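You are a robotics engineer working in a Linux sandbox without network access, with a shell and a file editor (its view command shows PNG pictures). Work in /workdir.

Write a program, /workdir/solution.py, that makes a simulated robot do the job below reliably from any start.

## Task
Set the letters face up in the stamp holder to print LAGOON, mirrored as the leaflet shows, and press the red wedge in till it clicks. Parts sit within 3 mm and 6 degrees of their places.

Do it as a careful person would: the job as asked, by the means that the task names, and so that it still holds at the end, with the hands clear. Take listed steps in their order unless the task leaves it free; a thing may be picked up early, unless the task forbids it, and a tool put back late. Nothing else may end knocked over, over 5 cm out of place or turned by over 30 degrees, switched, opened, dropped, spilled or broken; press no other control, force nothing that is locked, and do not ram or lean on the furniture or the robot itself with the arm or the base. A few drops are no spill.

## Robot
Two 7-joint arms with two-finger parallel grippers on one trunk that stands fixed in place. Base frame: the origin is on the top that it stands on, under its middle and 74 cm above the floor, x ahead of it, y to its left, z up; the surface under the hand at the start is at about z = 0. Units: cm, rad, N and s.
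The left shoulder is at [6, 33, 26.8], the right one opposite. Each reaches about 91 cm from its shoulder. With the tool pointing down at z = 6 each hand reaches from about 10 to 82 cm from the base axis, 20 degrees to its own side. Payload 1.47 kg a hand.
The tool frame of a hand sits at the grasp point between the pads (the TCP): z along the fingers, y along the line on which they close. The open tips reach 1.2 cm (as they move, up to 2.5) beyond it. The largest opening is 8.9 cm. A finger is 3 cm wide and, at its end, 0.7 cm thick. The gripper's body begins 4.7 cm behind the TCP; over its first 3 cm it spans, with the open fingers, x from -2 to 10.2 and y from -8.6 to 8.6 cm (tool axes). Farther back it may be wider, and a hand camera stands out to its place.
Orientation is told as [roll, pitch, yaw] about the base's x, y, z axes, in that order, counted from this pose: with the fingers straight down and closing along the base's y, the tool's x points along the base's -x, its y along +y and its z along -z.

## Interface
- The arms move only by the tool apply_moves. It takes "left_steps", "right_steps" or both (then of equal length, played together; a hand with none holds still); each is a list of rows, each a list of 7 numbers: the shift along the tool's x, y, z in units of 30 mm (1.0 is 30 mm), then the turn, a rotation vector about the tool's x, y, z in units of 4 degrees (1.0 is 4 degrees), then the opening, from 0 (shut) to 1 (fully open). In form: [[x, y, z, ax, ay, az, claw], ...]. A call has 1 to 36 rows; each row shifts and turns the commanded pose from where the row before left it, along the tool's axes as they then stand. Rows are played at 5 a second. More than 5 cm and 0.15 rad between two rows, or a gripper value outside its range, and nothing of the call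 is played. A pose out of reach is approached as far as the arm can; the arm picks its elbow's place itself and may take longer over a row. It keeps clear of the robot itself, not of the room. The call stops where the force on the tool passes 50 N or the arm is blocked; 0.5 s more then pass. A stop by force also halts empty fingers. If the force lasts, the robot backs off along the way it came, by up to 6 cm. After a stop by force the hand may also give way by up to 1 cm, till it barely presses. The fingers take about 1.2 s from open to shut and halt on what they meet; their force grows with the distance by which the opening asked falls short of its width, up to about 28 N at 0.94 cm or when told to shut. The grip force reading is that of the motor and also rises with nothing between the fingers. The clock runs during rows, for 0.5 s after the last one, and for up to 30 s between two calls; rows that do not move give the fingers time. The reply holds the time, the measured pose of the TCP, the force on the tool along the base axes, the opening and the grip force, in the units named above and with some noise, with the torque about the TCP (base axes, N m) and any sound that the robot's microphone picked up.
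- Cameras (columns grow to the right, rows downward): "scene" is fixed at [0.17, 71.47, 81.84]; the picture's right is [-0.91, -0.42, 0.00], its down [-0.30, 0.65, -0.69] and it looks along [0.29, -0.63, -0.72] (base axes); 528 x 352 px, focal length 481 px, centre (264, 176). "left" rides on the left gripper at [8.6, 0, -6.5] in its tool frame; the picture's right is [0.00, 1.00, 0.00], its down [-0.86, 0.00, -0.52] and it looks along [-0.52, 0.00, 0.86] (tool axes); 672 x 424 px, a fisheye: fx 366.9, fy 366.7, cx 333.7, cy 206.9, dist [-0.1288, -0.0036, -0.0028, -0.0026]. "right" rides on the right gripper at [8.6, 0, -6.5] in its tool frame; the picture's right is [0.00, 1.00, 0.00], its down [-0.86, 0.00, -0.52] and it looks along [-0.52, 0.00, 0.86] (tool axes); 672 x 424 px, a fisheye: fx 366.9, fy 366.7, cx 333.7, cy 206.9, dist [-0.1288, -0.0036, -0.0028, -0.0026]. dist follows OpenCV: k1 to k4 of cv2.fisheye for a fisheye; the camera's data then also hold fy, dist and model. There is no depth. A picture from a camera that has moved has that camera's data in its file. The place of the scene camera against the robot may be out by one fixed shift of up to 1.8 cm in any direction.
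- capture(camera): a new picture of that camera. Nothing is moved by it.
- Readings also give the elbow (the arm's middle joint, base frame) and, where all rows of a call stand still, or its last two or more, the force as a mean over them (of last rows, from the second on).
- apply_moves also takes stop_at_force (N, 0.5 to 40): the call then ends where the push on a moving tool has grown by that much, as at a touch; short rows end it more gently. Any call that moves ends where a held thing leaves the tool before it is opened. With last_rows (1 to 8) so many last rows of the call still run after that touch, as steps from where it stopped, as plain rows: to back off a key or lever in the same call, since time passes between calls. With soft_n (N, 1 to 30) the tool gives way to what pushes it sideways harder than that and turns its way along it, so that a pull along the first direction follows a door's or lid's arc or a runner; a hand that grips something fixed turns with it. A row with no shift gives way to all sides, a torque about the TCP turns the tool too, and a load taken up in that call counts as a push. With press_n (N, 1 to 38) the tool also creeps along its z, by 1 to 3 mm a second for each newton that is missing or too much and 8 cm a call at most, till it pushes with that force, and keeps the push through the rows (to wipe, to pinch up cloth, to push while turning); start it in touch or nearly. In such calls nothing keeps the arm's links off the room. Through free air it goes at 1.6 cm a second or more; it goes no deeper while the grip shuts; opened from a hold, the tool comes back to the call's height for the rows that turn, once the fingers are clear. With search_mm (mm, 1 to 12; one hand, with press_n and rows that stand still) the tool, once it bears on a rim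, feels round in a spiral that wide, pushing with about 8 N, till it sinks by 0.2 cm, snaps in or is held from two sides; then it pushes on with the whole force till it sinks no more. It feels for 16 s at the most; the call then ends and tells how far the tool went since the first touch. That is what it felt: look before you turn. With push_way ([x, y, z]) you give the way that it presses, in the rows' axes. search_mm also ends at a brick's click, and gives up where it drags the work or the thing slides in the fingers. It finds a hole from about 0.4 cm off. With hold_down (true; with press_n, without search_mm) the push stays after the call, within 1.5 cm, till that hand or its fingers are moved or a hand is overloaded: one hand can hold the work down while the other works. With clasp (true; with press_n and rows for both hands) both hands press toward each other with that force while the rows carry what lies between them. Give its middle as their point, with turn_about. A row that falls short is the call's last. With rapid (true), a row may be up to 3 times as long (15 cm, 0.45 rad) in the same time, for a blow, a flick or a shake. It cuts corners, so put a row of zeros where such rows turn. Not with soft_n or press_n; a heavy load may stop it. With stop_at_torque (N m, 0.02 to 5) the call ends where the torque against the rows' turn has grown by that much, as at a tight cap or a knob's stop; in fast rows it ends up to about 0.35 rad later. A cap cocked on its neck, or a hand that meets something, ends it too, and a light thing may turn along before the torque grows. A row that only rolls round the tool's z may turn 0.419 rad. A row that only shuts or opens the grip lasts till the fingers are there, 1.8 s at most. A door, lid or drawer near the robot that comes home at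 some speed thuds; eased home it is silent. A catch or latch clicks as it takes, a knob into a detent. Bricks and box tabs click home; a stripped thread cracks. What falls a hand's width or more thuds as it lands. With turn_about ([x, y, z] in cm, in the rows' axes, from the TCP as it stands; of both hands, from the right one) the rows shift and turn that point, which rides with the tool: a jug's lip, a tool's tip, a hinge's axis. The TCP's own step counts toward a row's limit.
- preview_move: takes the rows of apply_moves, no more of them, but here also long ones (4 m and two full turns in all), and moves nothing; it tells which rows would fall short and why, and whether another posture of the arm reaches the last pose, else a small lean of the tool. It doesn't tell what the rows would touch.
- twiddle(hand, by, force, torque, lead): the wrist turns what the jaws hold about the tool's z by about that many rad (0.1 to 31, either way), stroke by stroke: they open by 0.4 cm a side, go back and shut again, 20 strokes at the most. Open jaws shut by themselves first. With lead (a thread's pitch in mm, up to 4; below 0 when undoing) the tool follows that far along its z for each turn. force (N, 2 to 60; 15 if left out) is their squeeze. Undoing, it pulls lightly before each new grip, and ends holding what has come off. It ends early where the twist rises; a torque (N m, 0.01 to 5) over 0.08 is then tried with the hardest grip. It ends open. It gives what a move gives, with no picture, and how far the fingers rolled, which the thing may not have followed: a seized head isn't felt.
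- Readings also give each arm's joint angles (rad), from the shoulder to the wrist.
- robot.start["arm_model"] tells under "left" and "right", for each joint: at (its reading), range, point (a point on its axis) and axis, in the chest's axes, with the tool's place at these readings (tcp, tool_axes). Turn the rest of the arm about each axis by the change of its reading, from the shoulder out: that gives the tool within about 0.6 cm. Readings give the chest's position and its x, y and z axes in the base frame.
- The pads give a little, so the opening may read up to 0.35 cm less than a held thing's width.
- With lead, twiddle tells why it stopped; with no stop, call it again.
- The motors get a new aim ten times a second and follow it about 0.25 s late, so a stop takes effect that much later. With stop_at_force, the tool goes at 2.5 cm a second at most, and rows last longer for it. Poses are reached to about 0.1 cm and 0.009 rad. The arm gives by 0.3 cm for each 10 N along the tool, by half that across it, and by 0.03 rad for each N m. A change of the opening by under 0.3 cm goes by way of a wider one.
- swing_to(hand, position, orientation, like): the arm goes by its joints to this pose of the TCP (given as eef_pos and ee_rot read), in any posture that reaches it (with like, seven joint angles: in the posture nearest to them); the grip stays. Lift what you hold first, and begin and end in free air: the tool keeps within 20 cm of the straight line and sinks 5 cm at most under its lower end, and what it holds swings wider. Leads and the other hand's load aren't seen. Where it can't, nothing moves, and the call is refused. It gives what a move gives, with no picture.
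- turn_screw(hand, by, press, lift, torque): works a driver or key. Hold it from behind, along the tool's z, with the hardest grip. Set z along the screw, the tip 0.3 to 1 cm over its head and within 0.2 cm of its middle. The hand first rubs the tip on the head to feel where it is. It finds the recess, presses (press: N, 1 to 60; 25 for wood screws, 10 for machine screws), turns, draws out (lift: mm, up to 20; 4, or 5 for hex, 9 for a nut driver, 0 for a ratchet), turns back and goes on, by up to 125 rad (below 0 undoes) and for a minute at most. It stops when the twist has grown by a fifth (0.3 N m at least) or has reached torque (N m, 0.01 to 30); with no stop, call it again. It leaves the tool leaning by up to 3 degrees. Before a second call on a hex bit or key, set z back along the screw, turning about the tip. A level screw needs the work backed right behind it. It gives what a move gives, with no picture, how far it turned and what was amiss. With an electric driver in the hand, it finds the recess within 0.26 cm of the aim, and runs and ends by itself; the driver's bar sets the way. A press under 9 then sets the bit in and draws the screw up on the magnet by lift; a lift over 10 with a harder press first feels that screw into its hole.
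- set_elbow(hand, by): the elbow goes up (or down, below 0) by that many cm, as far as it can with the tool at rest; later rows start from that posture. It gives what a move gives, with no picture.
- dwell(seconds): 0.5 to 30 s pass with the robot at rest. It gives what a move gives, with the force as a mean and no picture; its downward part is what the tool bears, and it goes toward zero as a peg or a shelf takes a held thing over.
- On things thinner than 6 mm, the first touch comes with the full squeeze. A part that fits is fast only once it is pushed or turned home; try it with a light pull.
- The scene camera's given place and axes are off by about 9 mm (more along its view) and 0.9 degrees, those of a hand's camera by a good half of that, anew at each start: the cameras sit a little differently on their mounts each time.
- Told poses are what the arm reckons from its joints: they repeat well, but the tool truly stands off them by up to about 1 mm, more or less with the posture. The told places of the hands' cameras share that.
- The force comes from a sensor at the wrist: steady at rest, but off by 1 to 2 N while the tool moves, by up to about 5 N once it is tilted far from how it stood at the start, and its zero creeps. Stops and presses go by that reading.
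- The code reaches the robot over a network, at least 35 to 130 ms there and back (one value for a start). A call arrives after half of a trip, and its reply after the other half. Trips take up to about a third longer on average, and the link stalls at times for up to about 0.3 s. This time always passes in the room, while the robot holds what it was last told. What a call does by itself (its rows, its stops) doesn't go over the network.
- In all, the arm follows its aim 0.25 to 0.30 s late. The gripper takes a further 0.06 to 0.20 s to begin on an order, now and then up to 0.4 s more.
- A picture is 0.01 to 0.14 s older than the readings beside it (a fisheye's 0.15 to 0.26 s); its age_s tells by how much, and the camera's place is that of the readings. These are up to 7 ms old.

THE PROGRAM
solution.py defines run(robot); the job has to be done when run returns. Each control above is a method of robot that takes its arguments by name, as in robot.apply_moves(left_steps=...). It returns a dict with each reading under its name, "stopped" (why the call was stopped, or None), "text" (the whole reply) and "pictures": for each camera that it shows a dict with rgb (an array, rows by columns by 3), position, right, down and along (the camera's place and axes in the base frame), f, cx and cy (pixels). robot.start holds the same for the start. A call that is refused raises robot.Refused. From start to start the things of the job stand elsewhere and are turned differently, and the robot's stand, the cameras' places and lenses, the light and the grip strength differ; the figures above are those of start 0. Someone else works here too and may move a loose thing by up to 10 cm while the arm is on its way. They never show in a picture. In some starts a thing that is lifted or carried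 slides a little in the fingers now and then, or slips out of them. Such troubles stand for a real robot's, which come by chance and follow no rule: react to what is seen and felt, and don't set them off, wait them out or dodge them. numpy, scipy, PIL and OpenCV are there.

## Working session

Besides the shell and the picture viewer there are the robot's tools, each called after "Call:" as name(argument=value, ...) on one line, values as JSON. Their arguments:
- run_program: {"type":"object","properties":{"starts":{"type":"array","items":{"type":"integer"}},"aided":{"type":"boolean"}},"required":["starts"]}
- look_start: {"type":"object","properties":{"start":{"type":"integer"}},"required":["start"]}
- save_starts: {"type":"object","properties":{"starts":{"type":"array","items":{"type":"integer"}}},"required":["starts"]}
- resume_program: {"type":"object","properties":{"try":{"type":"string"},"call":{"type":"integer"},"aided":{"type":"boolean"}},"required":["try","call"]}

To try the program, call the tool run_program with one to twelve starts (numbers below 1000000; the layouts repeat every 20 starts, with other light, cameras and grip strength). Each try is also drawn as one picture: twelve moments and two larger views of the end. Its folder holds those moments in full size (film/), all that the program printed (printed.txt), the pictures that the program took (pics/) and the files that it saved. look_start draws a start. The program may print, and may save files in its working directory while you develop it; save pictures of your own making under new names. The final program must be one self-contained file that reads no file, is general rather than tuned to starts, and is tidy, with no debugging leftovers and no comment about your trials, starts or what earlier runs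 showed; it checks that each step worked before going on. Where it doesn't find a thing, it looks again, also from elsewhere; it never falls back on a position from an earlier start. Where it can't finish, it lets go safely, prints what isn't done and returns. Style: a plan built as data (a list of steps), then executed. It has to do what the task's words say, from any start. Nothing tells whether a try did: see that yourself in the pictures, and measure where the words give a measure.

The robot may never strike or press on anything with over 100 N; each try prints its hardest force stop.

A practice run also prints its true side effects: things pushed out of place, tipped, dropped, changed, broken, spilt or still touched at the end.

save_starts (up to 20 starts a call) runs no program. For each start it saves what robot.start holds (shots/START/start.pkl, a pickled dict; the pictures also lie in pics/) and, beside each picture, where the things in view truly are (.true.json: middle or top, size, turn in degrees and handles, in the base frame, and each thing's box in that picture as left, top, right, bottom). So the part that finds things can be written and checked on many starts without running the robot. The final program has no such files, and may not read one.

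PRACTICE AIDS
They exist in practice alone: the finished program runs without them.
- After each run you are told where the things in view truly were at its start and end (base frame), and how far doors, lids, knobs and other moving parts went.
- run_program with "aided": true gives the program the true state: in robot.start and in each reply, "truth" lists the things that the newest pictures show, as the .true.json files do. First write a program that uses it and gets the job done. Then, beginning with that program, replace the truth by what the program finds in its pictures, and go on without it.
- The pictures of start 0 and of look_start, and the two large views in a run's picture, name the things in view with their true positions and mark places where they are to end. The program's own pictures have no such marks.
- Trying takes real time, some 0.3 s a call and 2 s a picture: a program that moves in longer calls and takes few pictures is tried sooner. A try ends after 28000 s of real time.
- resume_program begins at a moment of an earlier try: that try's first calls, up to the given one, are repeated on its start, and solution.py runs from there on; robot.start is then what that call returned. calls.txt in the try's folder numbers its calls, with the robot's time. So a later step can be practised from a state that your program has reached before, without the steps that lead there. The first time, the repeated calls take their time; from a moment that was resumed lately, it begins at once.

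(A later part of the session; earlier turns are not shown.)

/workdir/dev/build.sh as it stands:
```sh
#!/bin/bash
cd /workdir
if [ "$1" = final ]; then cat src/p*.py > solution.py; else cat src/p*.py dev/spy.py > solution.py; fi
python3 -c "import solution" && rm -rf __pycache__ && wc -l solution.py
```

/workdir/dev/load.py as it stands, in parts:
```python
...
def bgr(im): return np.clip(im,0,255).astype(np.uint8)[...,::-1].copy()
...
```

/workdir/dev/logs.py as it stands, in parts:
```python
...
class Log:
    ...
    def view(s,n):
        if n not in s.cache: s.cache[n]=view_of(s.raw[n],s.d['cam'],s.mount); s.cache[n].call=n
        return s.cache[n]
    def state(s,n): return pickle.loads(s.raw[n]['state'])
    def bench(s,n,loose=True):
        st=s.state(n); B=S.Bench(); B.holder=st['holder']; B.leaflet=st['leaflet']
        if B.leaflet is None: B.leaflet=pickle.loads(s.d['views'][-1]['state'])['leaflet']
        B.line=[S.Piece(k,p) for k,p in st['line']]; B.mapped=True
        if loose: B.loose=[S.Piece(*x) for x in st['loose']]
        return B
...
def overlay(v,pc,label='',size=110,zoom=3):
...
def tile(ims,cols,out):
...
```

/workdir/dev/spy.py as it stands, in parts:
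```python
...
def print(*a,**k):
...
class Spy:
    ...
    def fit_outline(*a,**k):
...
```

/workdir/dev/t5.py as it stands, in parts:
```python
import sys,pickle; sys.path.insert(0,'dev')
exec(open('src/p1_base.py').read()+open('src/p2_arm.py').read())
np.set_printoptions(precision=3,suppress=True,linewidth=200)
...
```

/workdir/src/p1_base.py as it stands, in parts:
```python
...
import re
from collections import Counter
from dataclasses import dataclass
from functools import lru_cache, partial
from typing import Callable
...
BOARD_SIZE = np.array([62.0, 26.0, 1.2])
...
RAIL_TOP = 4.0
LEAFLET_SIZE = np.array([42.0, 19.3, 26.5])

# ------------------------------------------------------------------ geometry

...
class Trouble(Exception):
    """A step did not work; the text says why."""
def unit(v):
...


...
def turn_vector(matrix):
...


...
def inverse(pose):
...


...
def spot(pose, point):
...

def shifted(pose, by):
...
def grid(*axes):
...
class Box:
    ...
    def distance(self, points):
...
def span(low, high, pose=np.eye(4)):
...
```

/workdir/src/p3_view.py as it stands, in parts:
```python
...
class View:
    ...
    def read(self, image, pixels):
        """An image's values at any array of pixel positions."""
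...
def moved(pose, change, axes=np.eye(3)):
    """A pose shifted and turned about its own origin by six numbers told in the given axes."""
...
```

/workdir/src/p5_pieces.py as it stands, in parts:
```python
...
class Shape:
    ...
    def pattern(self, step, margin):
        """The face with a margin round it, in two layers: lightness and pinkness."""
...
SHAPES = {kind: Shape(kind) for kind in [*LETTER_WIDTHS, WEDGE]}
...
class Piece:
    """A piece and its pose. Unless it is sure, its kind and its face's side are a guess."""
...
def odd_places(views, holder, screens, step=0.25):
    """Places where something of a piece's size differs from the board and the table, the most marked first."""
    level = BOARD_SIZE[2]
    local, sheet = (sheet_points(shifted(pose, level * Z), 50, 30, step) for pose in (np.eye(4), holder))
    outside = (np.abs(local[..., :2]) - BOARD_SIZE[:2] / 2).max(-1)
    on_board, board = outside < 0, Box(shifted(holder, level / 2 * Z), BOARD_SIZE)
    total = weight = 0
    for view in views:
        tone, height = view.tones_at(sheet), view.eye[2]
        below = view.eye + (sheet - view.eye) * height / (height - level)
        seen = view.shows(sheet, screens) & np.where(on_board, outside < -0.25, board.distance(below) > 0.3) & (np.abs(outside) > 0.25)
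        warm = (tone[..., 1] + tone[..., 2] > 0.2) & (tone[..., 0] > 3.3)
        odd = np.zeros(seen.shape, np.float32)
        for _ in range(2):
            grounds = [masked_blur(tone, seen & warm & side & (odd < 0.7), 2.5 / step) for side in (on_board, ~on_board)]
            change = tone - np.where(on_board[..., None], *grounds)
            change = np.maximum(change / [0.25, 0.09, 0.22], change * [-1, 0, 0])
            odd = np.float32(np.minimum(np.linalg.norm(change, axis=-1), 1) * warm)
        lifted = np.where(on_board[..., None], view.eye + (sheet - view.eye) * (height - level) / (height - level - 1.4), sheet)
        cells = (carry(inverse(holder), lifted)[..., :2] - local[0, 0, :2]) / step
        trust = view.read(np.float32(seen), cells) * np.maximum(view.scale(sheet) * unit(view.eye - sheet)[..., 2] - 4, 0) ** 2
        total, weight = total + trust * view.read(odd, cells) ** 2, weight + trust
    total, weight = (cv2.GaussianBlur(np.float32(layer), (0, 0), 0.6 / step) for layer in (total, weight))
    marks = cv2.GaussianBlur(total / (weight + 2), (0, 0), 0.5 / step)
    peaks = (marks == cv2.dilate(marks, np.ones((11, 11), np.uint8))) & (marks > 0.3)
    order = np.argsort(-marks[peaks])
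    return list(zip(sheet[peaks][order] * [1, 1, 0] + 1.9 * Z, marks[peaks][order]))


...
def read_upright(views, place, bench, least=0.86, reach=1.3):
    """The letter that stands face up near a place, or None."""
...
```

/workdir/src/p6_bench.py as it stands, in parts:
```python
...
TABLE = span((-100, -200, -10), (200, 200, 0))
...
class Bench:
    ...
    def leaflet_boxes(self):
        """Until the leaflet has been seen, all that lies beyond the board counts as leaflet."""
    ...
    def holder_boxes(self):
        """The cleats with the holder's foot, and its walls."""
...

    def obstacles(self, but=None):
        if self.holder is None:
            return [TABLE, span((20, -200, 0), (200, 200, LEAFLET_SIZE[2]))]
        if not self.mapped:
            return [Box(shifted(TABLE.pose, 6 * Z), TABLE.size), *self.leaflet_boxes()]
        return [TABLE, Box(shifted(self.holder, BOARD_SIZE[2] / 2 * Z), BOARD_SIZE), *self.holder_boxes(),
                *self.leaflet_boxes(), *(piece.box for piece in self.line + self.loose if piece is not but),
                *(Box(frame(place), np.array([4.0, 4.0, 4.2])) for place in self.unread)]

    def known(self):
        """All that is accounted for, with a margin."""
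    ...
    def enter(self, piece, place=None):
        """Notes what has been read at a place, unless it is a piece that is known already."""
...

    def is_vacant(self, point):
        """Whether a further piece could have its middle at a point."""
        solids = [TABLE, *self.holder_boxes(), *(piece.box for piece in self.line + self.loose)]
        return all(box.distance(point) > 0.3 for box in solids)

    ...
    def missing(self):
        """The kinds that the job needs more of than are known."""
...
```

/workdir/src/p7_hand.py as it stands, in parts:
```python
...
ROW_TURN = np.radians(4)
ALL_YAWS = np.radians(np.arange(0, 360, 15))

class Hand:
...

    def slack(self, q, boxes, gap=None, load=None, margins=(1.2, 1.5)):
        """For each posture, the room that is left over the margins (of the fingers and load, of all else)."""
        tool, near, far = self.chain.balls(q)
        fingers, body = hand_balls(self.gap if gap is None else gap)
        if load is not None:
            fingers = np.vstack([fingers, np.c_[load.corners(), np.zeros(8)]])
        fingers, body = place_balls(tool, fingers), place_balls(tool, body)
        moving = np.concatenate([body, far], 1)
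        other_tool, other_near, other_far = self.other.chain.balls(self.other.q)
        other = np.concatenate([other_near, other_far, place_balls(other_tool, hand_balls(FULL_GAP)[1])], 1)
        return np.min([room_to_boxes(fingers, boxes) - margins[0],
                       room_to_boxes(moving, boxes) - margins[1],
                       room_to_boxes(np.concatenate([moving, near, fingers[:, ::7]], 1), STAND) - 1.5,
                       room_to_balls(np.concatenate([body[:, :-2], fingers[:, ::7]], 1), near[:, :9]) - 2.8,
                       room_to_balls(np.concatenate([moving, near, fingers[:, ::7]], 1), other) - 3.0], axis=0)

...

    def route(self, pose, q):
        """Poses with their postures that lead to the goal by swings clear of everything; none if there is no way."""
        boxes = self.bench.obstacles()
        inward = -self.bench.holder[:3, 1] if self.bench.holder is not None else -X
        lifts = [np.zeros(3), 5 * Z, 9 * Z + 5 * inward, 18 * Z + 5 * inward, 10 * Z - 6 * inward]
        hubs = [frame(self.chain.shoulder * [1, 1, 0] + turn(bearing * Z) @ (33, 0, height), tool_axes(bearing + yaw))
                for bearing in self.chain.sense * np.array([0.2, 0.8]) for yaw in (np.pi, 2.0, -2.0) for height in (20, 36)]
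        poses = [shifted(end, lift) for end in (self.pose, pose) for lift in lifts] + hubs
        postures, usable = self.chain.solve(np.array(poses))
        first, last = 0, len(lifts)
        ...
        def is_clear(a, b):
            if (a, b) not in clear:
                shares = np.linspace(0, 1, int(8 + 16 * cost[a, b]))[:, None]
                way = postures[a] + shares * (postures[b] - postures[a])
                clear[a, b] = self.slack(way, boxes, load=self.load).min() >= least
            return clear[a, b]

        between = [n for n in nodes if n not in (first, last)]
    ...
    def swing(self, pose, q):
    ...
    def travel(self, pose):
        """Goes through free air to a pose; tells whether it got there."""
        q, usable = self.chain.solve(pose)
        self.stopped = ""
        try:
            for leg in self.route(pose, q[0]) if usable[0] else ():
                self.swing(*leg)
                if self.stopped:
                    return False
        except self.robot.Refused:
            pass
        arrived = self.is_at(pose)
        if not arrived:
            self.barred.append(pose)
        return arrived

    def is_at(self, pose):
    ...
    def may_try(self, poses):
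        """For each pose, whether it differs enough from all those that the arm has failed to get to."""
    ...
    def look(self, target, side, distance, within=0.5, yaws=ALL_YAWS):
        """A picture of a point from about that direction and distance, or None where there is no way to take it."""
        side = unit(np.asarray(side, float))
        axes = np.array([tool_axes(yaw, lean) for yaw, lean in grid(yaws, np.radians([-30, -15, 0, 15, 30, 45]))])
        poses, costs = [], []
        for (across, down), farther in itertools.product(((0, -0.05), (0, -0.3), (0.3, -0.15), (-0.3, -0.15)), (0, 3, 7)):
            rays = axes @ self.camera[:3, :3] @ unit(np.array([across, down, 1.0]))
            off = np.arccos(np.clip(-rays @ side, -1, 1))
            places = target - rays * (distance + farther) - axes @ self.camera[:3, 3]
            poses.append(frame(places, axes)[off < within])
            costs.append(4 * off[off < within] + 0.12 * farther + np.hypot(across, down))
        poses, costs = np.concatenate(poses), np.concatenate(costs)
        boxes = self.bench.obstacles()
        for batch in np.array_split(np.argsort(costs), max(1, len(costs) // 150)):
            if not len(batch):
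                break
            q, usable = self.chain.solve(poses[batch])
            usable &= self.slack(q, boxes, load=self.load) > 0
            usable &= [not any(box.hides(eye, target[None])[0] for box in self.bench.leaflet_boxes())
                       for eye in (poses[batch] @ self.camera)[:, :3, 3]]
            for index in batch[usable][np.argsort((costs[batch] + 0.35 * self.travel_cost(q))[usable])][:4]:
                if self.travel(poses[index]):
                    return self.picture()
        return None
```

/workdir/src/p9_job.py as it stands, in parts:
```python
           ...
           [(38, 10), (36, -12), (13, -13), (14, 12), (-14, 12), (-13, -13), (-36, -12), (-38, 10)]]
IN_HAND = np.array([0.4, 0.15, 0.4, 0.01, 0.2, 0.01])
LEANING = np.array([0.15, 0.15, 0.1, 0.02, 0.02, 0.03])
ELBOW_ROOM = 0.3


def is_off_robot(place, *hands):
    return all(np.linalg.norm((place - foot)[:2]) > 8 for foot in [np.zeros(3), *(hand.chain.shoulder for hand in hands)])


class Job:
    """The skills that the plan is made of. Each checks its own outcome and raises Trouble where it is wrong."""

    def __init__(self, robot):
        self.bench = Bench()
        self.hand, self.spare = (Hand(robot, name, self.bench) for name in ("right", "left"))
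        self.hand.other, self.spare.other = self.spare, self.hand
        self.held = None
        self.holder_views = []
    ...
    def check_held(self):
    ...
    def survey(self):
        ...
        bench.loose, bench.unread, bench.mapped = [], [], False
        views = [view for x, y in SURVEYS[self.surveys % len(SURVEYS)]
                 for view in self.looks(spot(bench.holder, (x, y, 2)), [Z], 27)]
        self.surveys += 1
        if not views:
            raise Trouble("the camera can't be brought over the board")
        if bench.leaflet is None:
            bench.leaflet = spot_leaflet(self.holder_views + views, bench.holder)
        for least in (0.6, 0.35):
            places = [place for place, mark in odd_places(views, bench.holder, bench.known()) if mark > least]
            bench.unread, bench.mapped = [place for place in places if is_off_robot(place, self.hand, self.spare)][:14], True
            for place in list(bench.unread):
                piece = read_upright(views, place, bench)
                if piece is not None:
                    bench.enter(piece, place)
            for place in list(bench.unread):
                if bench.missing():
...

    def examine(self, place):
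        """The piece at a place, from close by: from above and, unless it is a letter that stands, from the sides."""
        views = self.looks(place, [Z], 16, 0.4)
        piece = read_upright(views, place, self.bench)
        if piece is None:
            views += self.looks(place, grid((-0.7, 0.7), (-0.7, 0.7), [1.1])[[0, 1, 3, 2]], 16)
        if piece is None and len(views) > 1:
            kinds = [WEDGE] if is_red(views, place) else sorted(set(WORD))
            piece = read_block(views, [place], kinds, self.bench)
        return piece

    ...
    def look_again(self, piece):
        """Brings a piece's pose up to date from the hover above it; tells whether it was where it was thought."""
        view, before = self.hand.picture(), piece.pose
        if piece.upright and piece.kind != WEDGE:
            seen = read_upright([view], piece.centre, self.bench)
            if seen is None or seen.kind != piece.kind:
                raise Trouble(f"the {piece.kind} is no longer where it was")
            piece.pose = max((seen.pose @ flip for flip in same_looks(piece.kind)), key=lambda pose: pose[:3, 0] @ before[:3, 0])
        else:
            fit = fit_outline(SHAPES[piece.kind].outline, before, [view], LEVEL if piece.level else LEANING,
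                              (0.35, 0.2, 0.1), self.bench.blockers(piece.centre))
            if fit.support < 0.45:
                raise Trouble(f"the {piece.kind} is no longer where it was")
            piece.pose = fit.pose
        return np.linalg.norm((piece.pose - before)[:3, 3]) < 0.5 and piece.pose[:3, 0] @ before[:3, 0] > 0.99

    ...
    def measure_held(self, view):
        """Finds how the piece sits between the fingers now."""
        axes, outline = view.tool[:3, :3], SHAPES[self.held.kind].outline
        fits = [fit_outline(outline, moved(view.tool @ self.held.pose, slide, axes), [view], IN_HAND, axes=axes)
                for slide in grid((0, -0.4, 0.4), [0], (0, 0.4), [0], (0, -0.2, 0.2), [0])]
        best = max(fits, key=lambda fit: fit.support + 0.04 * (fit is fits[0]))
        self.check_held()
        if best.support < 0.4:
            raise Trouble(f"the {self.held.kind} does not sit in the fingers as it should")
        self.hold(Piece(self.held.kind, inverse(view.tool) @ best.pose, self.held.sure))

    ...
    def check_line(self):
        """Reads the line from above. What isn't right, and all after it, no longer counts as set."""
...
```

View /workdir/m.png

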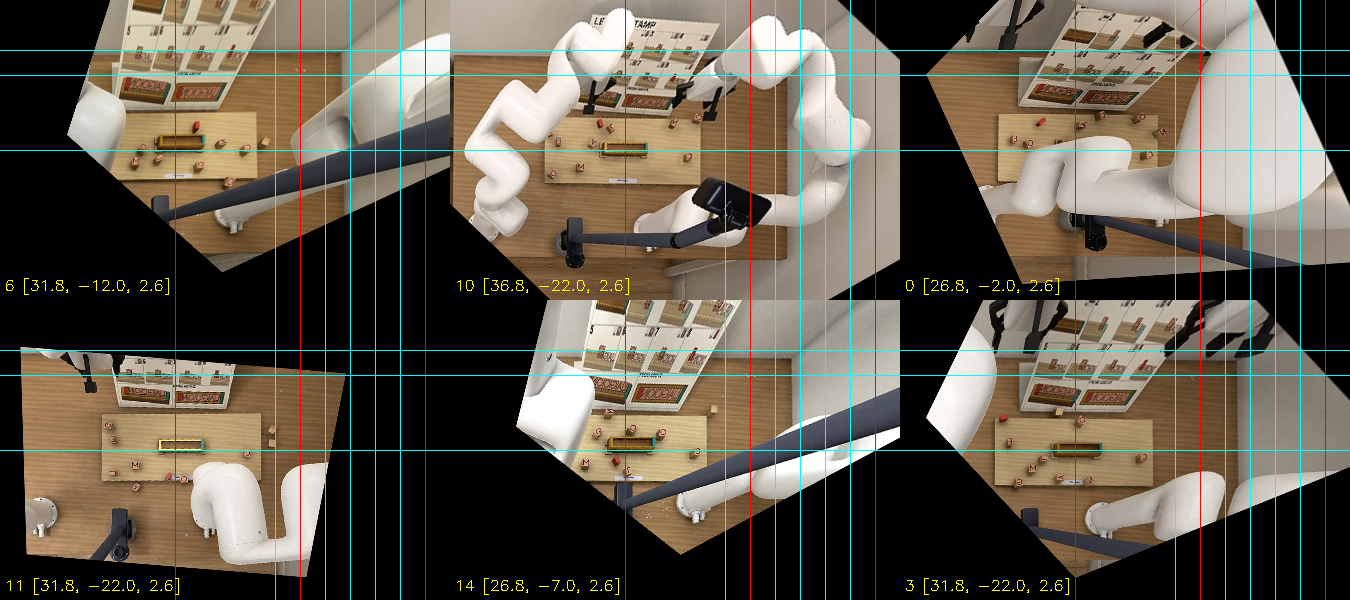

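```bash
cd /workdir && python3 - <<'EOF'
p='src/p1_base.py'; s=open(p).read()
s=s.replace('''LEAFLET_SIZE = np.array([42.0, 19.3, 26.5])
''','''LEAFLET_SIZE = np.array([42.0, 19.3, 26.5])
ELBOW_SPACE = np.array([60.0, 30.0])
''')
s=s.replace("ELBOW_SPACE = np.array([60.0, 30.0])","WALL_FREE = np.array([60.0, 30.0])")
open(p,'w').write(s)
p='src/p6_bench.py'; s=open(p).read()
s=s.replace('''    def obstacles(self, but=None):
        if self.holder is None:
            return [TABLE, span((20, -200, 0), (200, 200, LEAFLET_SIZE[2]))]
        if not self.mapped:
            return [Box(shifted(TABLE.pose, 6 * Z), TABLE.size), *self.leaflet_boxes()]
        return [TABLE, Box(shifted(self.holder, BOARD_SIZE[2] / 2 * Z), BOARD_SIZE), *self.holder_boxes(),
                *self.leaflet_boxes(), *(piece.box for piece in self.line + self.loose if piece is not but),''','''    def wall_boxes(self):
        """The table stands in a corner: the arm keeps out of what lies behind the leaflet and far past the teal end."""
        return [span((WALL_FREE[0], -200, 0), (200, 200, 200), self.holder), span((-200, WALL_FREE[1], 0), (200, 200, 200), self.holder)]

    def obstacles(self, but=None):
        if self.holder is None:
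            return [TABLE, span((20, -200, 0), (200, 200, LEAFLET_SIZE[2]))]
        if not self.mapped:
            return [Box(shifted(TABLE.pose, 6 * Z), TABLE.size), *self.leaflet_boxes(), *self.wall_boxes()]
        return [TABLE, Box(shifted(self.holder, BOARD_SIZE[2] / 2 * Z), BOARD_SIZE), *self.holder_boxes(),
                *self.leaflet_boxes(), *self.wall_boxes(), *(piece.box for piece in self.line + self.loose if piece is not but),''')
open(p,'w').write(s)

p='src/p7_hand.py'; s=open(p).read()
s=s.replace('''    def route(self, pose, q):
        """Poses with their postures that lead to the goal by swings clear of everything; none if there is no way."""''','''    def route(self, pose, q, berth):
        """Poses with their postures that lead to the goal by clear swings, wide ones with a further berth midway."""''')
s=s.replace('''                shares = np.linspace(0, 1, int(8 + 16 * cost[a, b]))[:, None]
                way = postures[a] + shares * (postures[b] - postures[a])
                clear[a, b] = self.slack(way, boxes, load=self.load).min() >= least
''','''                shares = np.linspace(0, 1, int(8 + 16 * cost[a, b]))
                way = postures[a] + shares[:, None] * (postures[b] - postures[a])
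                further = berth * np.minimum(1, 1.5 * (cost[a, b] - 0.5) * np.minimum(shares, 1 - shares))
                clear[a, b] = self.slack(way, boxes, None, self.load, np.add.outer(ROOMY, further)).min() >= least
''')
s=s.replace("margins=(1.2, 1.5)):","margins=ROOMY):")
s=s.replace('''ALL_YAWS =''','''ROOMY = (1.2, 1.5)
ALL_YAWS =''')
s=s.replace('''        self.stopped = ""
        try:
            for leg in self.route(pose, q[0]) if usable[0] else ():
                self.swing(*leg)
                if self.stopped:
                    return False
        except self.robot.Refused:
            pass
        arrived = self.is_at(pose)
        if not arrived:
            self.barred.append(pose)
        return arrived
''','''        self.stopped = ""
        for berth in (4, 10, 0) if usable[0] else ():
            with suppress(self.robot.Refused):
                for leg in self.route(pose, q[0], berth):
                    self.swing(*leg)
                    if self.stopped:
                        return False
            if self.is_at(pose):
                return True
        self.barred.append(pose)
        return False
''')
s=s.replace('''            usable &= self.slack(q, boxes, load=self.load) > 0
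''','''            usable &= (self.slack(q, boxes, load=self.load) > 0) & self.may_try(poses[batch])
''')
open(p,'w').write(s)
p='src/p1_base.py'; s=open(p).read()
s=s.replace("from collections import Counter\n","from collections import Counter\nfrom contextlib import suppress\n")
open(p,'w').write(s)
p='src/p9_job.py'; s=open(p).read()
s=s.replace("seen = read_upright([view], piece.centre, self.bench)","seen = read_upright([view], piece.centre, self.bench, 0.66)")
open(p,'w').write(s)
EOF
cat > dev/held.py <<'EOF'
from logs import *
from S import *
import glob,re
def cases(pattern):
    for f in sorted(sum((glob.glob(p) for p in pattern.split()),[])):
        L=Log(f)
        for l in open(f+'/debug.txt'):
            m=re.match(r'\s*\[(\d+)\] held (\w+)',l)
            if m:
                n=int(m.group(1)); st=L.state(n); v=L.view(n); nominal=st['load'][0]
                t=min((t for t in v.truth if 'block' in t['name'] or 'wedge' in t['name']),key=lambda t:np.linalg.norm((v.tool@nominal)[:3,3]-t['centre']))
                yield f[5:],L,n,m.group(2),v,nominal,t
if __name__=='__main__':
    ims=[]
    for f,L,n,kind,v,nominal,t in cases('runs/019* runs/020*'):
        j=Job.__new__(Job); j.held=Piece(kind,nominal); j.hand=types.SimpleNamespace(gap=2.8,load=j.held.box); j.check_held=lambda:0
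        try: j.measure_held(v)
        except Trouble as e: print(e)
        true=spot(inverse(v.tool),t['centre']); est=j.held.pose
        err=est[:3,3]-true; 
        if np.abs(true-nominal[:3,3]).max()>0.17 or np.abs(err).max()>0.17:
            print(f,n,kind,'true-nom',(true-nominal[:3,3]).round(2),'tilt',t['tilt'],'est-true',err.round(2),'turn',np.degrees(turn_vector(est[:3,:3]@nominal[:3,:3].T)).round(0))
        if np.abs(err).max()>0.3: ims+=[overlay(v,Piece(kind,v.tool@p),'%s %d'%(f,n),170,2) for p in (nominal,est)]
    tile(ims[:12],4,'m.png')
EOF
python3 dev/held.py
```

```text
019_start10 64 L true-nom [ 0.12  0.01 -0.03] tilt 0 est-true [-0.05 -0.06  0.42] turn [-0.  8.  0.]
019_start3 160 O true-nom [0.16 0.04 0.04] tilt 88 est-true [ 0.31 -0.04 -0.48] turn [ 0. -9. -0.]
019_start3 193 O true-nom [ 0.03 -0.05 -0.05] tilt 0 est-true [-0.19  0.01 -0.1 ] turn [-0. -4. -0.]
019_start3 233 N true-nom [0.06 0.07 0.02] tilt 0 est-true [-0.28 -0.16  0.21] turn [ 0.  0. -0.]
019_start3 252 N true-nom [ 0.02 -0.04 -0.03] tilt 0 est-true [-0.18  0.    0.18] turn [ 0.  2. -0.]
020_start0 284 G true-nom [ 0.12 -0.11  0.  ] tilt 90 est-true [-0.18  0.14 -0.01] turn [-0. -1.  0.]
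020_start0 316 G true-nom [ 0.07 -0.08 -0.05] tilt 0 est-true [-0.18  0.09  0.05] turn [-0.  2.  0.]
020_start0 355 O true-nom [-0.03 -0.04 -0.07] tilt 0 est-true [-0.08  0.05  0.18] turn [-0.  0.  0.]
020_start0 395 N true-nom [-0.01 -0.07 -0.12] tilt 0 est-true [-0.12  0.06  0.26] turn [-0.  0.  0.]
020_start1 82 L true-nom [-0.01  0.03 -0.14] tilt 0 est-true [ 0.67 -0.02 -0.12] turn [-0. 11.  0.]
020_start1 159 L true-nom [-0.    0.04  0.29] tilt 0 est-true [-0.   -0.05  0.04] turn [-0. -2.  0.]
020_start1 434 O true-nom [ 0.2  -0.03 -0.16] tilt 0 est-true [-0.22  0.03 -0.  ] turn [-0. -3.  0.]
020_start1 473 N true-nom [-0.08 -0.02  0.19] tilt 0 est-true [-0.07  0.01  0.06] turn [-0.  1.  0.]
020_start2 315 N true-nom [ 0.03 -0.05 -0.08] tilt 0 est-true [-0.17  0.05  0.23] turn [-0.  1.  0.]
020_start4 126 O true-nom [-0.06 -0.01 -0.1 ] tilt 0 est-true [-0.05  0.02  0.18] turn [-0.  1.  0.]
020_start4 187 N true-nom [ 0.03  0.05 -0.02] tilt 0 est-true [-0.19 -0.05  0.19] turn [-0.  1.  0.]
020_start4 211 wedge true-nom [0.01 0.06 0.06] tilt 0 est-true [ 0.17 -0.07 -0.18] turn [ 0. -0. -0.]
020_start5 173 L true-nom [-0.02  0.03  0.03] tilt 0 est-true [ 0.38 -0.03 -0.1 ] turn [ 0. 11. -0.]
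020_start5 274 O true-nom [ 0.06 -0.03 -0.09] tilt 0 est-true [-0.13  0.04  0.18] turn [ 0.  0. -0.]
020_start5 314 N true-nom [ 0.02  0.02 -0.02] tilt 0 est-true [-0.2  -0.04  0.24] turn [-0.  0. -0.]
020_start6 171 L true-nom [ 0.  -0.  -0.1] tilt 0 est-true [-0.17  0.04  0.26] turn [-0. -4. -0.]
```

View /workdir/m.png

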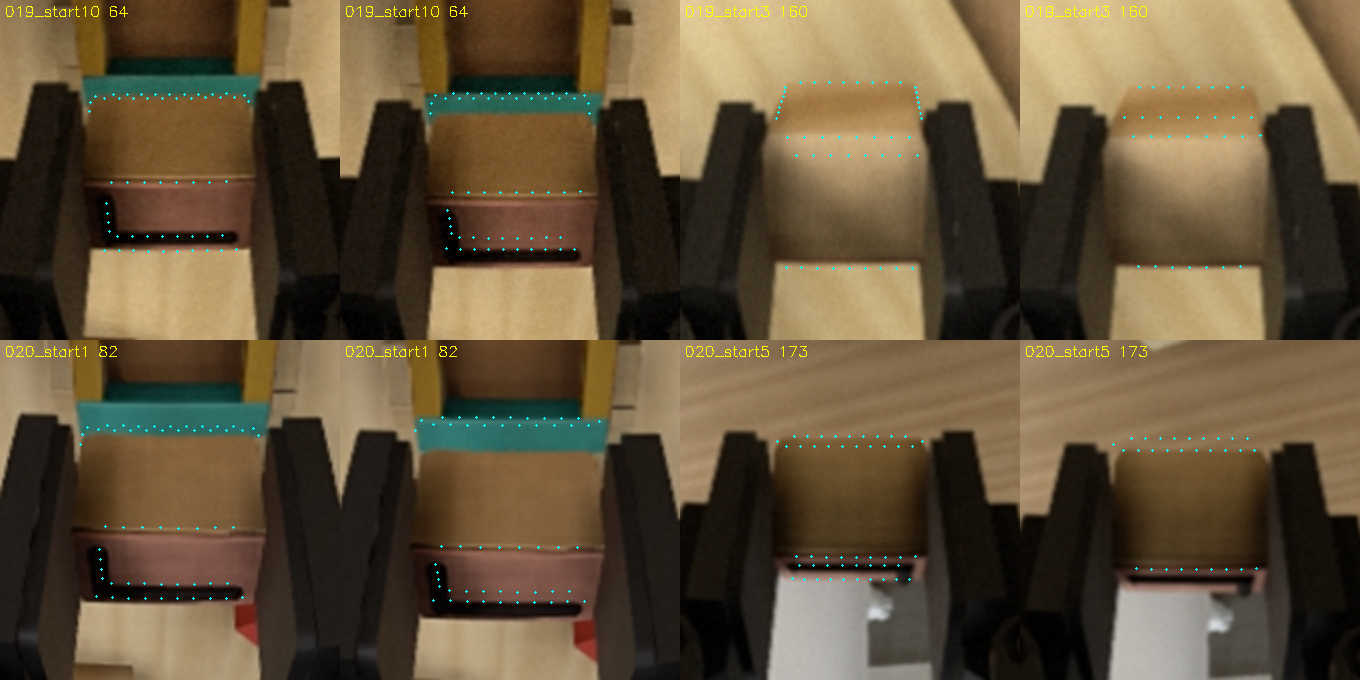

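```bash
cd /workdir && python3 - <<'EOF'
p='src/p9_job.py'; s=open(p).read()
s=s.replace('''IN_HAND = np.array([0.4, 0.15, 0.4, 0.01, 0.2, 0.01])
''','''SLID = np.array([0.03, 0.03, 0.4, 0.003, 0.006, 0.003])
TWISTED = np.array([0.1, 0.03, 0.4, 0.003, 0.2, 0.003])
''')
s=s.replace('''        """Finds how the piece sits between the fingers now."""
        axes, outline = view.tool[:3, :3], SHAPES[self.held.kind].outline
        fits = [fit_outline(outline, moved(view.tool @ self.held.pose, slide, axes), [view], IN_HAND, axes=axes)
                for slide in grid((0, -0.4, 0.4), [0], (0, 0.4), [0], (0, -0.2, 0.2), [0])]
        best = max(fits, key=lambda fit: fit.support + 0.04 * (fit is fits[0]))
        self.check_held()
''','''        """Finds how the piece sits between the fingers now: most likely as it was taken, or else slid downward."""
        closing, outline, before = view.tool[:3, 1], SHAPES[self.held.kind].outline, view.tool @ self.held.pose
        aside = unit(np.cross(closing, -Z))
        axes = np.c_[aside, closing, np.cross(aside, closing)]
        guesses = [(0, 0, SLID, 0.0), *((slide, 0, SLID, 0.06) for slide in (-0.4, 0.4, 0.8)),
                   *((slide, twist, TWISTED, 0.2) for slide in (0, 0.4) for twist in (-0.2, 0.2))]
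        fits = [(fit_outline(outline, moved(before, (0, 0, slide, 0, twist, 0), axes), [view], give, axes=axes), doubt)
                for slide, twist, give, doubt in guesses]
        best, _ = max(fits, key=lambda pair: pair[0].support - pair[1])
        self.check_held()
''')
open(p,'w').write(s)
s=open('dev/held.py').read()
s=s.replace("    ims=[]\n","    ims=[]; sup=[]; _fo=S.fit_outline; E=[]\n    def fo(*a,**k):\n        r=_fo(*a,**k); sup.append(round(r.support,2)); return r\n    S.fit_outline=fo\n")
s=s.replace("        j=Job","        sup.clear(); j=Job")
s=s.replace("err=est[:3,3]-true; ","err=est[:3,3]-true; E.append(err)")
s=s.replace("or np.abs(err).max()>0.17:","or np.abs(err).max()>0.17 or sup[0]<0.65:")
s=s.replace(".round(0))\n",".round(0),sup)\n")
s=s.replace("    tile(ims[:12],4,'m.png')","    print(len(E),np.mean(E,0),np.std(E,0))\n    if ims: tile(ims[:12],4,'m.png')")
s=s.replace("cases('runs/019* runs/020*')","cases(sys.argv[1])")
open('dev/held.py','w').write(s)
EOF
python3 dev/held.py 'runs/019* runs/020*'
```

```text
019_start3 160 O true-nom [0.16 0.04 0.04] tilt 88 est-true [-0.19 -0.06  0.1 ] turn [ 0. -0. -0.] [0.68, 0.35, 0.69, 0.5, 0.78, 0.46, 0.76, 0.47]
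019_start3 193 O true-nom [ 0.03 -0.05 -0.05] tilt 0 est-true [-0.36  0.03  0.21] turn [-0.  0. -0.] [0.74, 0.16, 0.71, 0.75, 0.45, 0.76, 0.55, 0.78]
019_start3 233 N true-nom [0.06 0.07 0.02] tilt 0 est-true [-0.19 -0.08  0.12] turn [-0.  0. -0.] [0.82, 0.8, 0.84, 0.46, 0.43, 0.65, 0.4, 0.67]
019_start3 276 wedge true-nom [-0.09 -0.07  0.16] tilt 0 est-true [ 0.05  0.06 -0.23] turn [ 0. -0. -0.] [0.83, 0.82, 0.46, 0.47, 0.65, 0.92, 0.67, 0.47]
020_start0 316 G true-nom [ 0.07 -0.08 -0.05] tilt 0 est-true [-0.25  0.09  0.13] turn [-0.  0.  0.] [0.75, 0.74, 0.75, 0.77, 0.55, 0.89, 0.57, 0.89]
020_start1 82 L true-nom [-0.01  0.03 -0.14] tilt 0 est-true [-0.   -0.04  0.02] turn [-0.  0.  0.] [0.62, 0.62, 0.47, 0.39, 0.63, 0.63, 0.37, 0.59]
020_start1 159 L true-nom [-0.    0.04  0.29] tilt 0 est-true [-0.01 -0.04  0.05] turn [-0. -0.  0.] [0.88, 0.22, 0.89, 0.24, 0.78, 0.61, 0.54, 0.65]
020_start1 179 A true-nom [-0.08  0.08 -0.02] tilt 0 est-true [ 0.06 -0.09 -0.04] turn [-0. -0. -0.] [0.53, 0.15, 0.16, 0.1, 0.44, 0.4, 0.17, 0.33]
020_start1 327 O true-nom [ 0.09 -0.03 -0.01] tilt 90 est-true [-0.11 -0.01 -0.09] turn [ 0.  0. -0.] [0.64, 0.65, 0.25, 0.26, 0.6, 0.76, 0.49, 0.33]
020_start1 434 O true-nom [ 0.2  -0.03 -0.16] tilt 0 est-true [-0.3   0.03  0.18] turn [-0.  0.  0.] [0.82, 0.82, 0.83, 0.82, 0.63, 0.77, 0.67, 0.43]
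020_start1 473 N true-nom [-0.08 -0.02  0.19] tilt 0 est-true [ 0.04  0.01 -0.05] turn [-0.  0.  0.] [0.69, 0.11, 0.6, 0.32, 0.66, 0.44, 0.36, 0.31]
020_start4 187 N true-nom [ 0.03  0.05 -0.02] tilt 0 est-true [-0.06 -0.05  0.06] turn [ 0.  0. -0.] [0.63, 0.19, 0.41, 0.26, 0.61, 0.56, 0.39, 0.54]
63 [-0.048 -0.002  0.016] [0.084 0.054 0.071]
```

```bash
cd /workdir && python3 - <<'EOF'
p='src/p6_bench.py'; s=open(p).read()
s=s.replace("solids = [TABLE, *self.holder_boxes(), *(piece","solids = [TABLE, *self.holder_boxes(), *self.leaflet_boxes(), *(piece")
open(p,'w').write(s)
EOF
sed -n '/\[188\]/,/not in sight/p' runs/020_start6/debug.txt | cut -c1-140; cat > dev/t27.py <<'EOF'
from logs import *
from S import *
L=Log(sys.argv[1]); lo,hi=int(sys.argv[2]),int(sys.argv[3])
for name,calls,place,_,res,n in L.reads:
    if name=='odd_places' and lo<=n<=hi:
        B=L.bench(calls[-1]); V=[L.view(c) for c in calls]
        print(n,calls,[(p[:2].round(1).tolist(),round(float(m),2)) for p,m in odd_places(V,B.holder,B.known())])
        print({(t['name'][7],*t['centre'],t['tilt']) for v in V for t in v.truth if 'block' in t['name'] or 'wedge' in t['name']})
        tile([cv2.resize(bgr(v.rgb),None,fx=.66,fy=.66,interpolation=cv2.INTER_AREA) for v in V],3,'m.png'); break
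EOF
python3 dev/t27.py runs/020_start6 195 280
```

```text
   [188] t285 picked True gap 2.81 w 2.8 hold 2.0
   [188] REFUSED swing_to it found no way there; nothing moved [ 40.86 -35.63   8.87] [-0.44  0.51  0.    1.98  0.52  1.61 -2.79]
Trouble at 'set the A (piece 2)': there is no free way for the arm
   [192] t293 apply_moves stopped in row 8 (right hand): the force on the tool changed [] pos [35.12, -41.34, 4.29] F [-2.1, 0.2, 0.2] gap 2
   [214] enter M [24.29  5.45  2.38] tilt0 yaw-90 at [24.21  5.53  1.9 ] sup 0.91
   [214] enter G [ 22.65 -19.1    2.37] tilt0 yaw7 at [ 22.56 -19.22   1.9 ] sup 0.96
   [214] enter N [ 31.3  -27.61   2.38] tilt0 yaw-171 at [ 31.34 -27.69   1.9 ] sup 0.74
   [214] enter C [ 28.8  -36.94   2.38] tilt0 yaw-90 at [ 28.62 -36.95   1.9 ] sup 0.96
   [214] enter E [34.31 14.02  2.38] tilt0 yaw-90 at [34.18 14.07  1.9 ] sup 0.93
   [217] enter O [29.63  2.72  2.37] tilt0 yaw-37 at [29.47  2.55  1.9 ] sup 0.78
   [217] REFUSED swing_to it found no way there; nothing moved [ 17.36 -26.73   7.94] [ 0.98 -0.64  0.    3.06 -0.3   1.19  2.74]
   [232] enter O [ 17.1  -31.09   1.68] tilt32 yaw-104 at [ 17.35 -31.24   1.9 ] sup 0.82
   [248] enter wedge [ 37.99 -18.16   2.3 ] tilt0 yaw-91 at [ 38.05 -18.16   1.9 ] sup 0.87
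   [267] enter None at [ 17.36 -32.49   1.9 ] sup 0.63
   [270] slot 0 (array([-0.02, -0.  ]), np.float64(0.5)) sup 0.88 0.94
   [285] enter None at None sup 0.39
Trouble at 'find the pieces': not in sight: A
214 [199, 202, 205, 208, 211, 214] [([29.5, 2.6], 0.93), ([24.2, 5.5], 0.92), ([22.6, -19.2], 0.88), ([31.3, -27.7], 0.86), ([28.6, -37.0], 0.86), ([17.4, -31.2], 0.85), ([38.1, -18.2], 0.79), ([34.2, 14.1], 0.74), ([5.2, -3.8], 0.5), ([34.9, -40.7], 0.34)]
{('n', 31.3, -27.7, 2.4, 0), ('a', 35.7, -40.2, 2.3, 90), ('o', 29.6, 2.7, 2.4, 0), ('e', 34.3, 14.0, 2.4, 0), ('m', 24.3, 5.5, 2.4, 0), ('c', 28.8, -37.0, 2.4, 0), ('k', 38.0, -18.2, 2.3, 0), ('o', 17.1, -31.1, 1.7, 32), ('g', 22.6, -19.1, 2.4, 0), ('l', 31.8, -18.6, 4.4, 0)}
```

View /workdir/m.png

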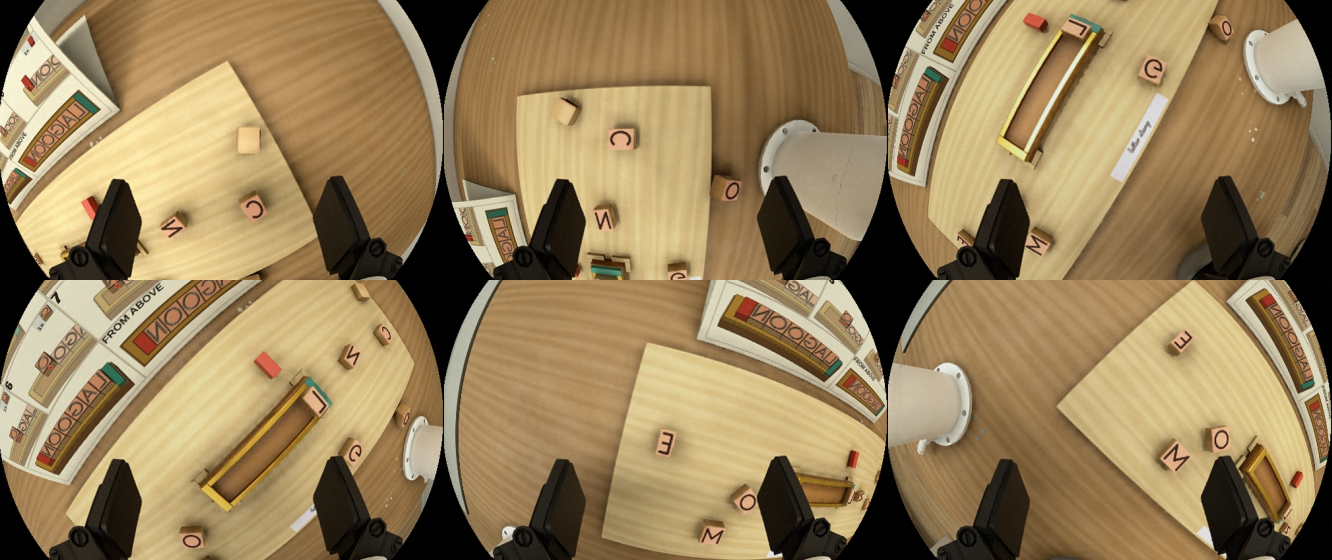

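```bash
cd /workdir && sed -i 's/& (marks > 0.3)/\& (marks > 0.15)/' src/p5_pieces.py && cat > dev/t28.py <<'EOF'
from logs import *
from S import *
import glob
low=[];false=[];data=[]
for f in sorted(glob.glob('runs/017*')+glob.glob('runs/019*')+glob.glob('runs/02*')):
    L=Log(f); done=set()
    for name,calls,place,_,res,n in L.reads:
        if name!='odd_places' or tuple(calls) in done or len(done)>2: continue
        done.add(tuple(calls)); B=L.bench(calls[-1],False); V=[L.view(c) for c in calls]
        T={(t['name'][7],*t['centre'],t['tilt']) for v in V for t in v.truth if ('block' in t['name'] or 'wedge' in t['name']) and t['centre'][2]<3.5}
        P=odd_places(V,B.holder,B.known())
        for t in T:
            m=max([m for p,m in P if np.hypot(*(p[:2]-t[1:3]))<1.6],default=0)
            if m<0.6: low.append((round(float(m),2),f[5:],n,t))
        F=[(round(float(m),2),*p[:2].round(0).tolist()) for p,m in P if min(np.hypot(*(p[:2]-t[1:3])) for t in T)>3 and min(np.hypot(*(p[:2]-b)) for b in ((0,0),(6,33),(6,-33)))>8]
        print(f[5:],n,F[:5],len(F))
for x in sorted(low): print(x)
EOF
python3 dev/t28.py
```

```text
017_start10 38 [(0.36, 52.0, -44.0), (0.29, 54.0, -41.0), (0.23, 63.0, -42.0), (0.21, 14.0, -40.0), (0.18, 7.0, -5.0)] 7
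017_start11 39 [(0.31, 47.0, -42.0), (0.26, 49.0, -40.0), (0.24, 2.0, -41.0), (0.23, 11.0, 17.0), (0.2, 62.0, -41.0)] 9
017_start12 39 [(0.41, 2.0, -41.0), (0.36, 51.0, -37.0), (0.36, 57.0, -37.0), (0.31, 28.0, 28.0), (0.28, 62.0, -37.0)] 9
017_start13 38 [(0.23, 52.0, -30.0), (0.21, 62.0, -28.0), (0.2, 57.0, -28.0), (0.17, 50.0, -17.0), (0.16, 52.0, -19.0)] 6
017_start14 38 [(0.3, 42.0, -30.0), (0.26, 44.0, -31.0), (0.21, 2.0, -40.0), (0.19, 14.0, -40.0), (0.19, 44.0, -28.0)] 13
017_start15 38 [(0.3, 45.0, -31.0), (0.25, 48.0, -31.0), (0.22, 44.0, -34.0), (0.2, 14.0, -40.0), (0.2, 47.0, -36.0)] 8
017_start16 38 [(0.27, 44.0, -35.0), (0.26, 41.0, -33.0), (0.19, 14.0, -40.0), (0.18, 4.0, -23.0), (0.17, 44.0, -32.0)] 10
017_start17 39 [(0.29, 23.0, 28.0), (0.28, 42.0, -37.0), (0.23, 15.0, 30.0), (0.23, -3.0, -11.0), (0.23, 44.0, -34.0)] 9
017_start18 39 [(0.42, 62.0, -28.0), (0.39, 56.0, -28.0), (0.25, 13.0, -22.0), (0.19, 52.0, -30.0), (0.18, 55.0, -31.0)] 7
017_start19 38 [(0.33, 57.0, -33.0), (0.28, 51.0, -33.0), (0.27, 54.0, -33.0), (0.23, 47.0, -35.0), (0.2, 2.0, -41.0)] 7
017_start26 38 [(0.4, 47.0, -31.0), (0.37, 2.0, -41.0), (0.29, 3.0, 24.0), (0.22, 14.0, 30.0), (0.2, 62.0, -30.0)] 7
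017_start26 154 [(0.23, 47.0, -8.0), (0.22, 47.0, -0.0), (0.22, 47.0, -32.0), (0.2, 60.0, -49.0), (0.18, 33.0, -22.0)] 7
017_start28 37 [(0.43, 8.0, -2.0), (0.29, 57.0, -33.0), (0.28, 46.0, -11.0), (0.25, 51.0, -33.0), (0.19, 2.0, -41.0)] 7
019_start10 38 [(0.34, 52.0, -44.0), (0.31, 54.0, -41.0), (0.24, 62.0, -42.0), (0.19, 7.0, -5.0), (0.17, 13.0, -40.0)] 6
019_start10 190 [(0.27, 62.0, -43.0), (0.23, 14.0, -38.0), (0.2, 53.0, -44.0), (0.17, 52.0, -27.0), (0.16, 52.0, -36.0)] 6
019_start3 38 [(0.26, 2.0, -41.0), (0.24, 57.0, -43.0), (0.23, 51.0, -43.0), (0.22, 46.0, -20.0), (0.22, 53.0, -43.0)] 10
020_start0 39 [(0.25, 8.0, -2.0), (0.25, 44.0, -21.0), (0.24, 42.0, -24.0), (0.23, -3.0, 31.0), (0.18, 12.0, 25.0)] 7
020_start0 164 [(0.22, 28.0, -12.0), (0.18, 44.0, -21.0), (0.18, 11.0, -6.0), (0.17, 42.0, -19.0), (0.16, 10.0, 24.0)] 6
020_start0 237 [(0.28, 44.0, -21.0), (0.23, 44.0, -25.0), (0.22, 13.0, 17.0), (0.18, 38.0, -33.0), (0.17, 21.0, -34.0)] 8
020_start1 38 [(0.42, 2.0, 26.0), (0.41, 51.0, -17.0), (0.19, 5.0, -11.0), (0.19, 62.0, -17.0), (0.16, 9.0, -17.0)] 6
020_start1 115 [(0.33, 21.0, -33.0), (0.28, 50.0, -10.0), (0.28, 2.0, -41.0), (0.28, 51.0, -16.0), (0.25, 32.0, -11.0)] 9
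020_start1 256 [(0.24, 53.0, -17.0), (0.2, 6.0, -11.0), (0.18, 49.0, 18.0), (0.18, 62.0, -17.0), (0.18, 58.0, -17.0)] 7
020_start2 39 [(0.7, 31.0, -26.0), (0.59, 29.0, -17.0), (0.49, 29.0, -23.0), (0.34, 54.0, -38.0), (0.32, 58.0, -38.0)] 12
020_start2 124 [(0.74, 31.0, -27.0), (0.6, 28.0, -19.0), (0.44, 29.0, -9.0), (0.42, 30.0, -7.0), (0.38, 33.0, -7.0)] 11
020_start2 224 [(0.64, 31.0, -26.0), (0.62, 35.0, -22.0), (0.55, 29.0, -18.0), (0.36, 28.0, -24.0), (0.29, 58.0, -38.0)] 12
020_start4 38 [(0.18, 40.0, -7.0), (0.18, 4.0, -23.0), (0.18, 52.0, -28.0), (0.16, 40.0, -11.0)] 4
020_start5 39 [(0.33, 56.0, -35.0), (0.16, 62.0, -35.0)] 2
020_start5 113 [(0.21, 7.0, -53.0), (0.2, 13.0, -28.0), (0.16, 54.0, -21.0), (0.15, 39.0, -21.0)] 4
020_start6 39 [(0.25, 49.0, -29.0), (0.25, 3.0, 24.0), (0.21, 47.0, -31.0), (0.19, 45.0, -22.0), (0.18, 45.0, -17.0)] 7
020_start6 114 [(0.44, 2.0, 25.0), (0.16, 47.0, -9.0)] 2
020_start6 214 [(0.26, 49.0, -29.0), (0.24, 47.0, -31.0), (0.16, 62.0, -29.0)] 3
(0.34, '020_start6', 214, ('a', 35.7, -40.2, 2.3, 90))
(0.43, '020_start5', 113, ('l', 28.5, 12.0, 2.1, 90))
(0.52, '020_start2', 39, ('a', 38.1, -21.3, 2.4, 0))
(0.53, '020_start0', 237, ('g', 16.7, 8.1, 2.4, 90))
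(0.55, '020_start2', 39, ('n', 38.5, -15.2, 2.4, 0))
(0.58, '020_start2', 124, ('g', 19.4, -3.8, 2.4, 0))
```

```bash
cd /workdir && python3 - <<'EOF'
p='src/p9_job.py'; s=open(p).read()
a=s.index("        for least in (0.6, 0.35):"); b=s.index("    def examine(self")
s=s[:a]+'''        examined = []
        self.search_table(views, examined, STRONG_MARK)
        if bench.line:
            self.check_line()
        for search in (partial(self.search_table, views, examined, 0.3), self.search_holder,
                       partial(self.search_table, views, examined, 0.18)):
            if bench.missing():
                search()
        if bench.missing():
            raise Trouble("not in sight: " + ", ".join(bench.missing()))
        self.surveyed = True

    def search_table(self, views, examined, least):
        """Reads what the pictures show at the marked places, and has a closer look where that isn't enough."""
        bench = self.bench

        def is_new(place):
            feet = [np.zeros(3), self.hand.chain.shoulder, self.spare.chain.shoulder]
            return (bench.is_vacant(place, 0.7) and all(np.linalg.norm((place - foot)[:2]) > 8 for foot in feet)
                    and all(np.linalg.norm(place - other) > 1.5 for other in examined))

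        marks = [(place, mark) for place, mark in odd_places(views, bench.holder, bench.known()) if is_new(place)][:20]
        for place, mark in marks:
            if mark > 0.3 and is_new(place):
                bench.enter(read_upright(views, place, bench))
        bench.unread, bench.mapped = [place for place, mark in marks if mark > 0.3 and is_new(place)], True
        for place, mark in marks:
            if is_new(place) and (mark > STRONG_MARK or mark > least and bench.missing()):
                examined.append(place)
                bench.enter(self.examine(place), place)
        bench.unread = []

'''+s[b:]
a=s.index("def is_off_robot"); b=s.index("class Job:")
s=s[:a]+s[b:]
s=s.replace("ELBOW_ROOM = 0.3\n","ENTRY_GAP = 0.3\nSTRONG_MARK = 0.45\n").replace("ELBOW_ROOM","ENTRY_GAP")
open(p,'w').write(s)
p='src/p6_bench.py'; s=open(p).read()
s=s.replace('''    def is_vacant(self, point):''','''    def is_vacant(self, point, margin=0.3):''').replace("box.distance(point) > 0.3 for box in solids","box.distance(point) > margin for box in solids")
open(p,'w').write(s)
EOF
dev/build.sh; sed -n '/^CLEAR_HEIGHT/,/^class Job/p' src/p9_job.py
```

```text
1825 solution.py
CLEAR_HEIGHT = 33.0
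PARKING = (-4, 84, 38)
OVERVIEWS = [((30, -12, 40), 0, 20), ((30, -30, 40), 0, 10), ((30, 8, 40), 0, 10), ((40, -12, 40), -90, 20)]
CALIBRATION_LOOKS = [(90, (0, -0.3, 1)), (0, (-0.5, 0, 1)), (180, (0.45, 0, 1)), (-90, (0, 0, 1)), (-90, (0, 0.6, 1))]
SURVEYS = [[(27, 7), (27, -8), (0, -8), (0, 7), (-27, 7), (-27, -8)],
           [(38, 10), (36, -12), (13, -13), (14, 12), (-14, 12), (-13, -13), (-36, -12), (-38, 10)]]
SLID = np.array([0.03, 0.03, 0.4, 0.003, 0.006, 0.003])
TWISTED = np.array([0.1, 0.03, 0.4, 0.003, 0.2, 0.003])
LEANING = np.array([0.15, 0.15, 0.1, 0.02, 0.02, 0.03])
ENTRY_GAP = 0.3
STRONG_MARK = 0.45


class Job:
```

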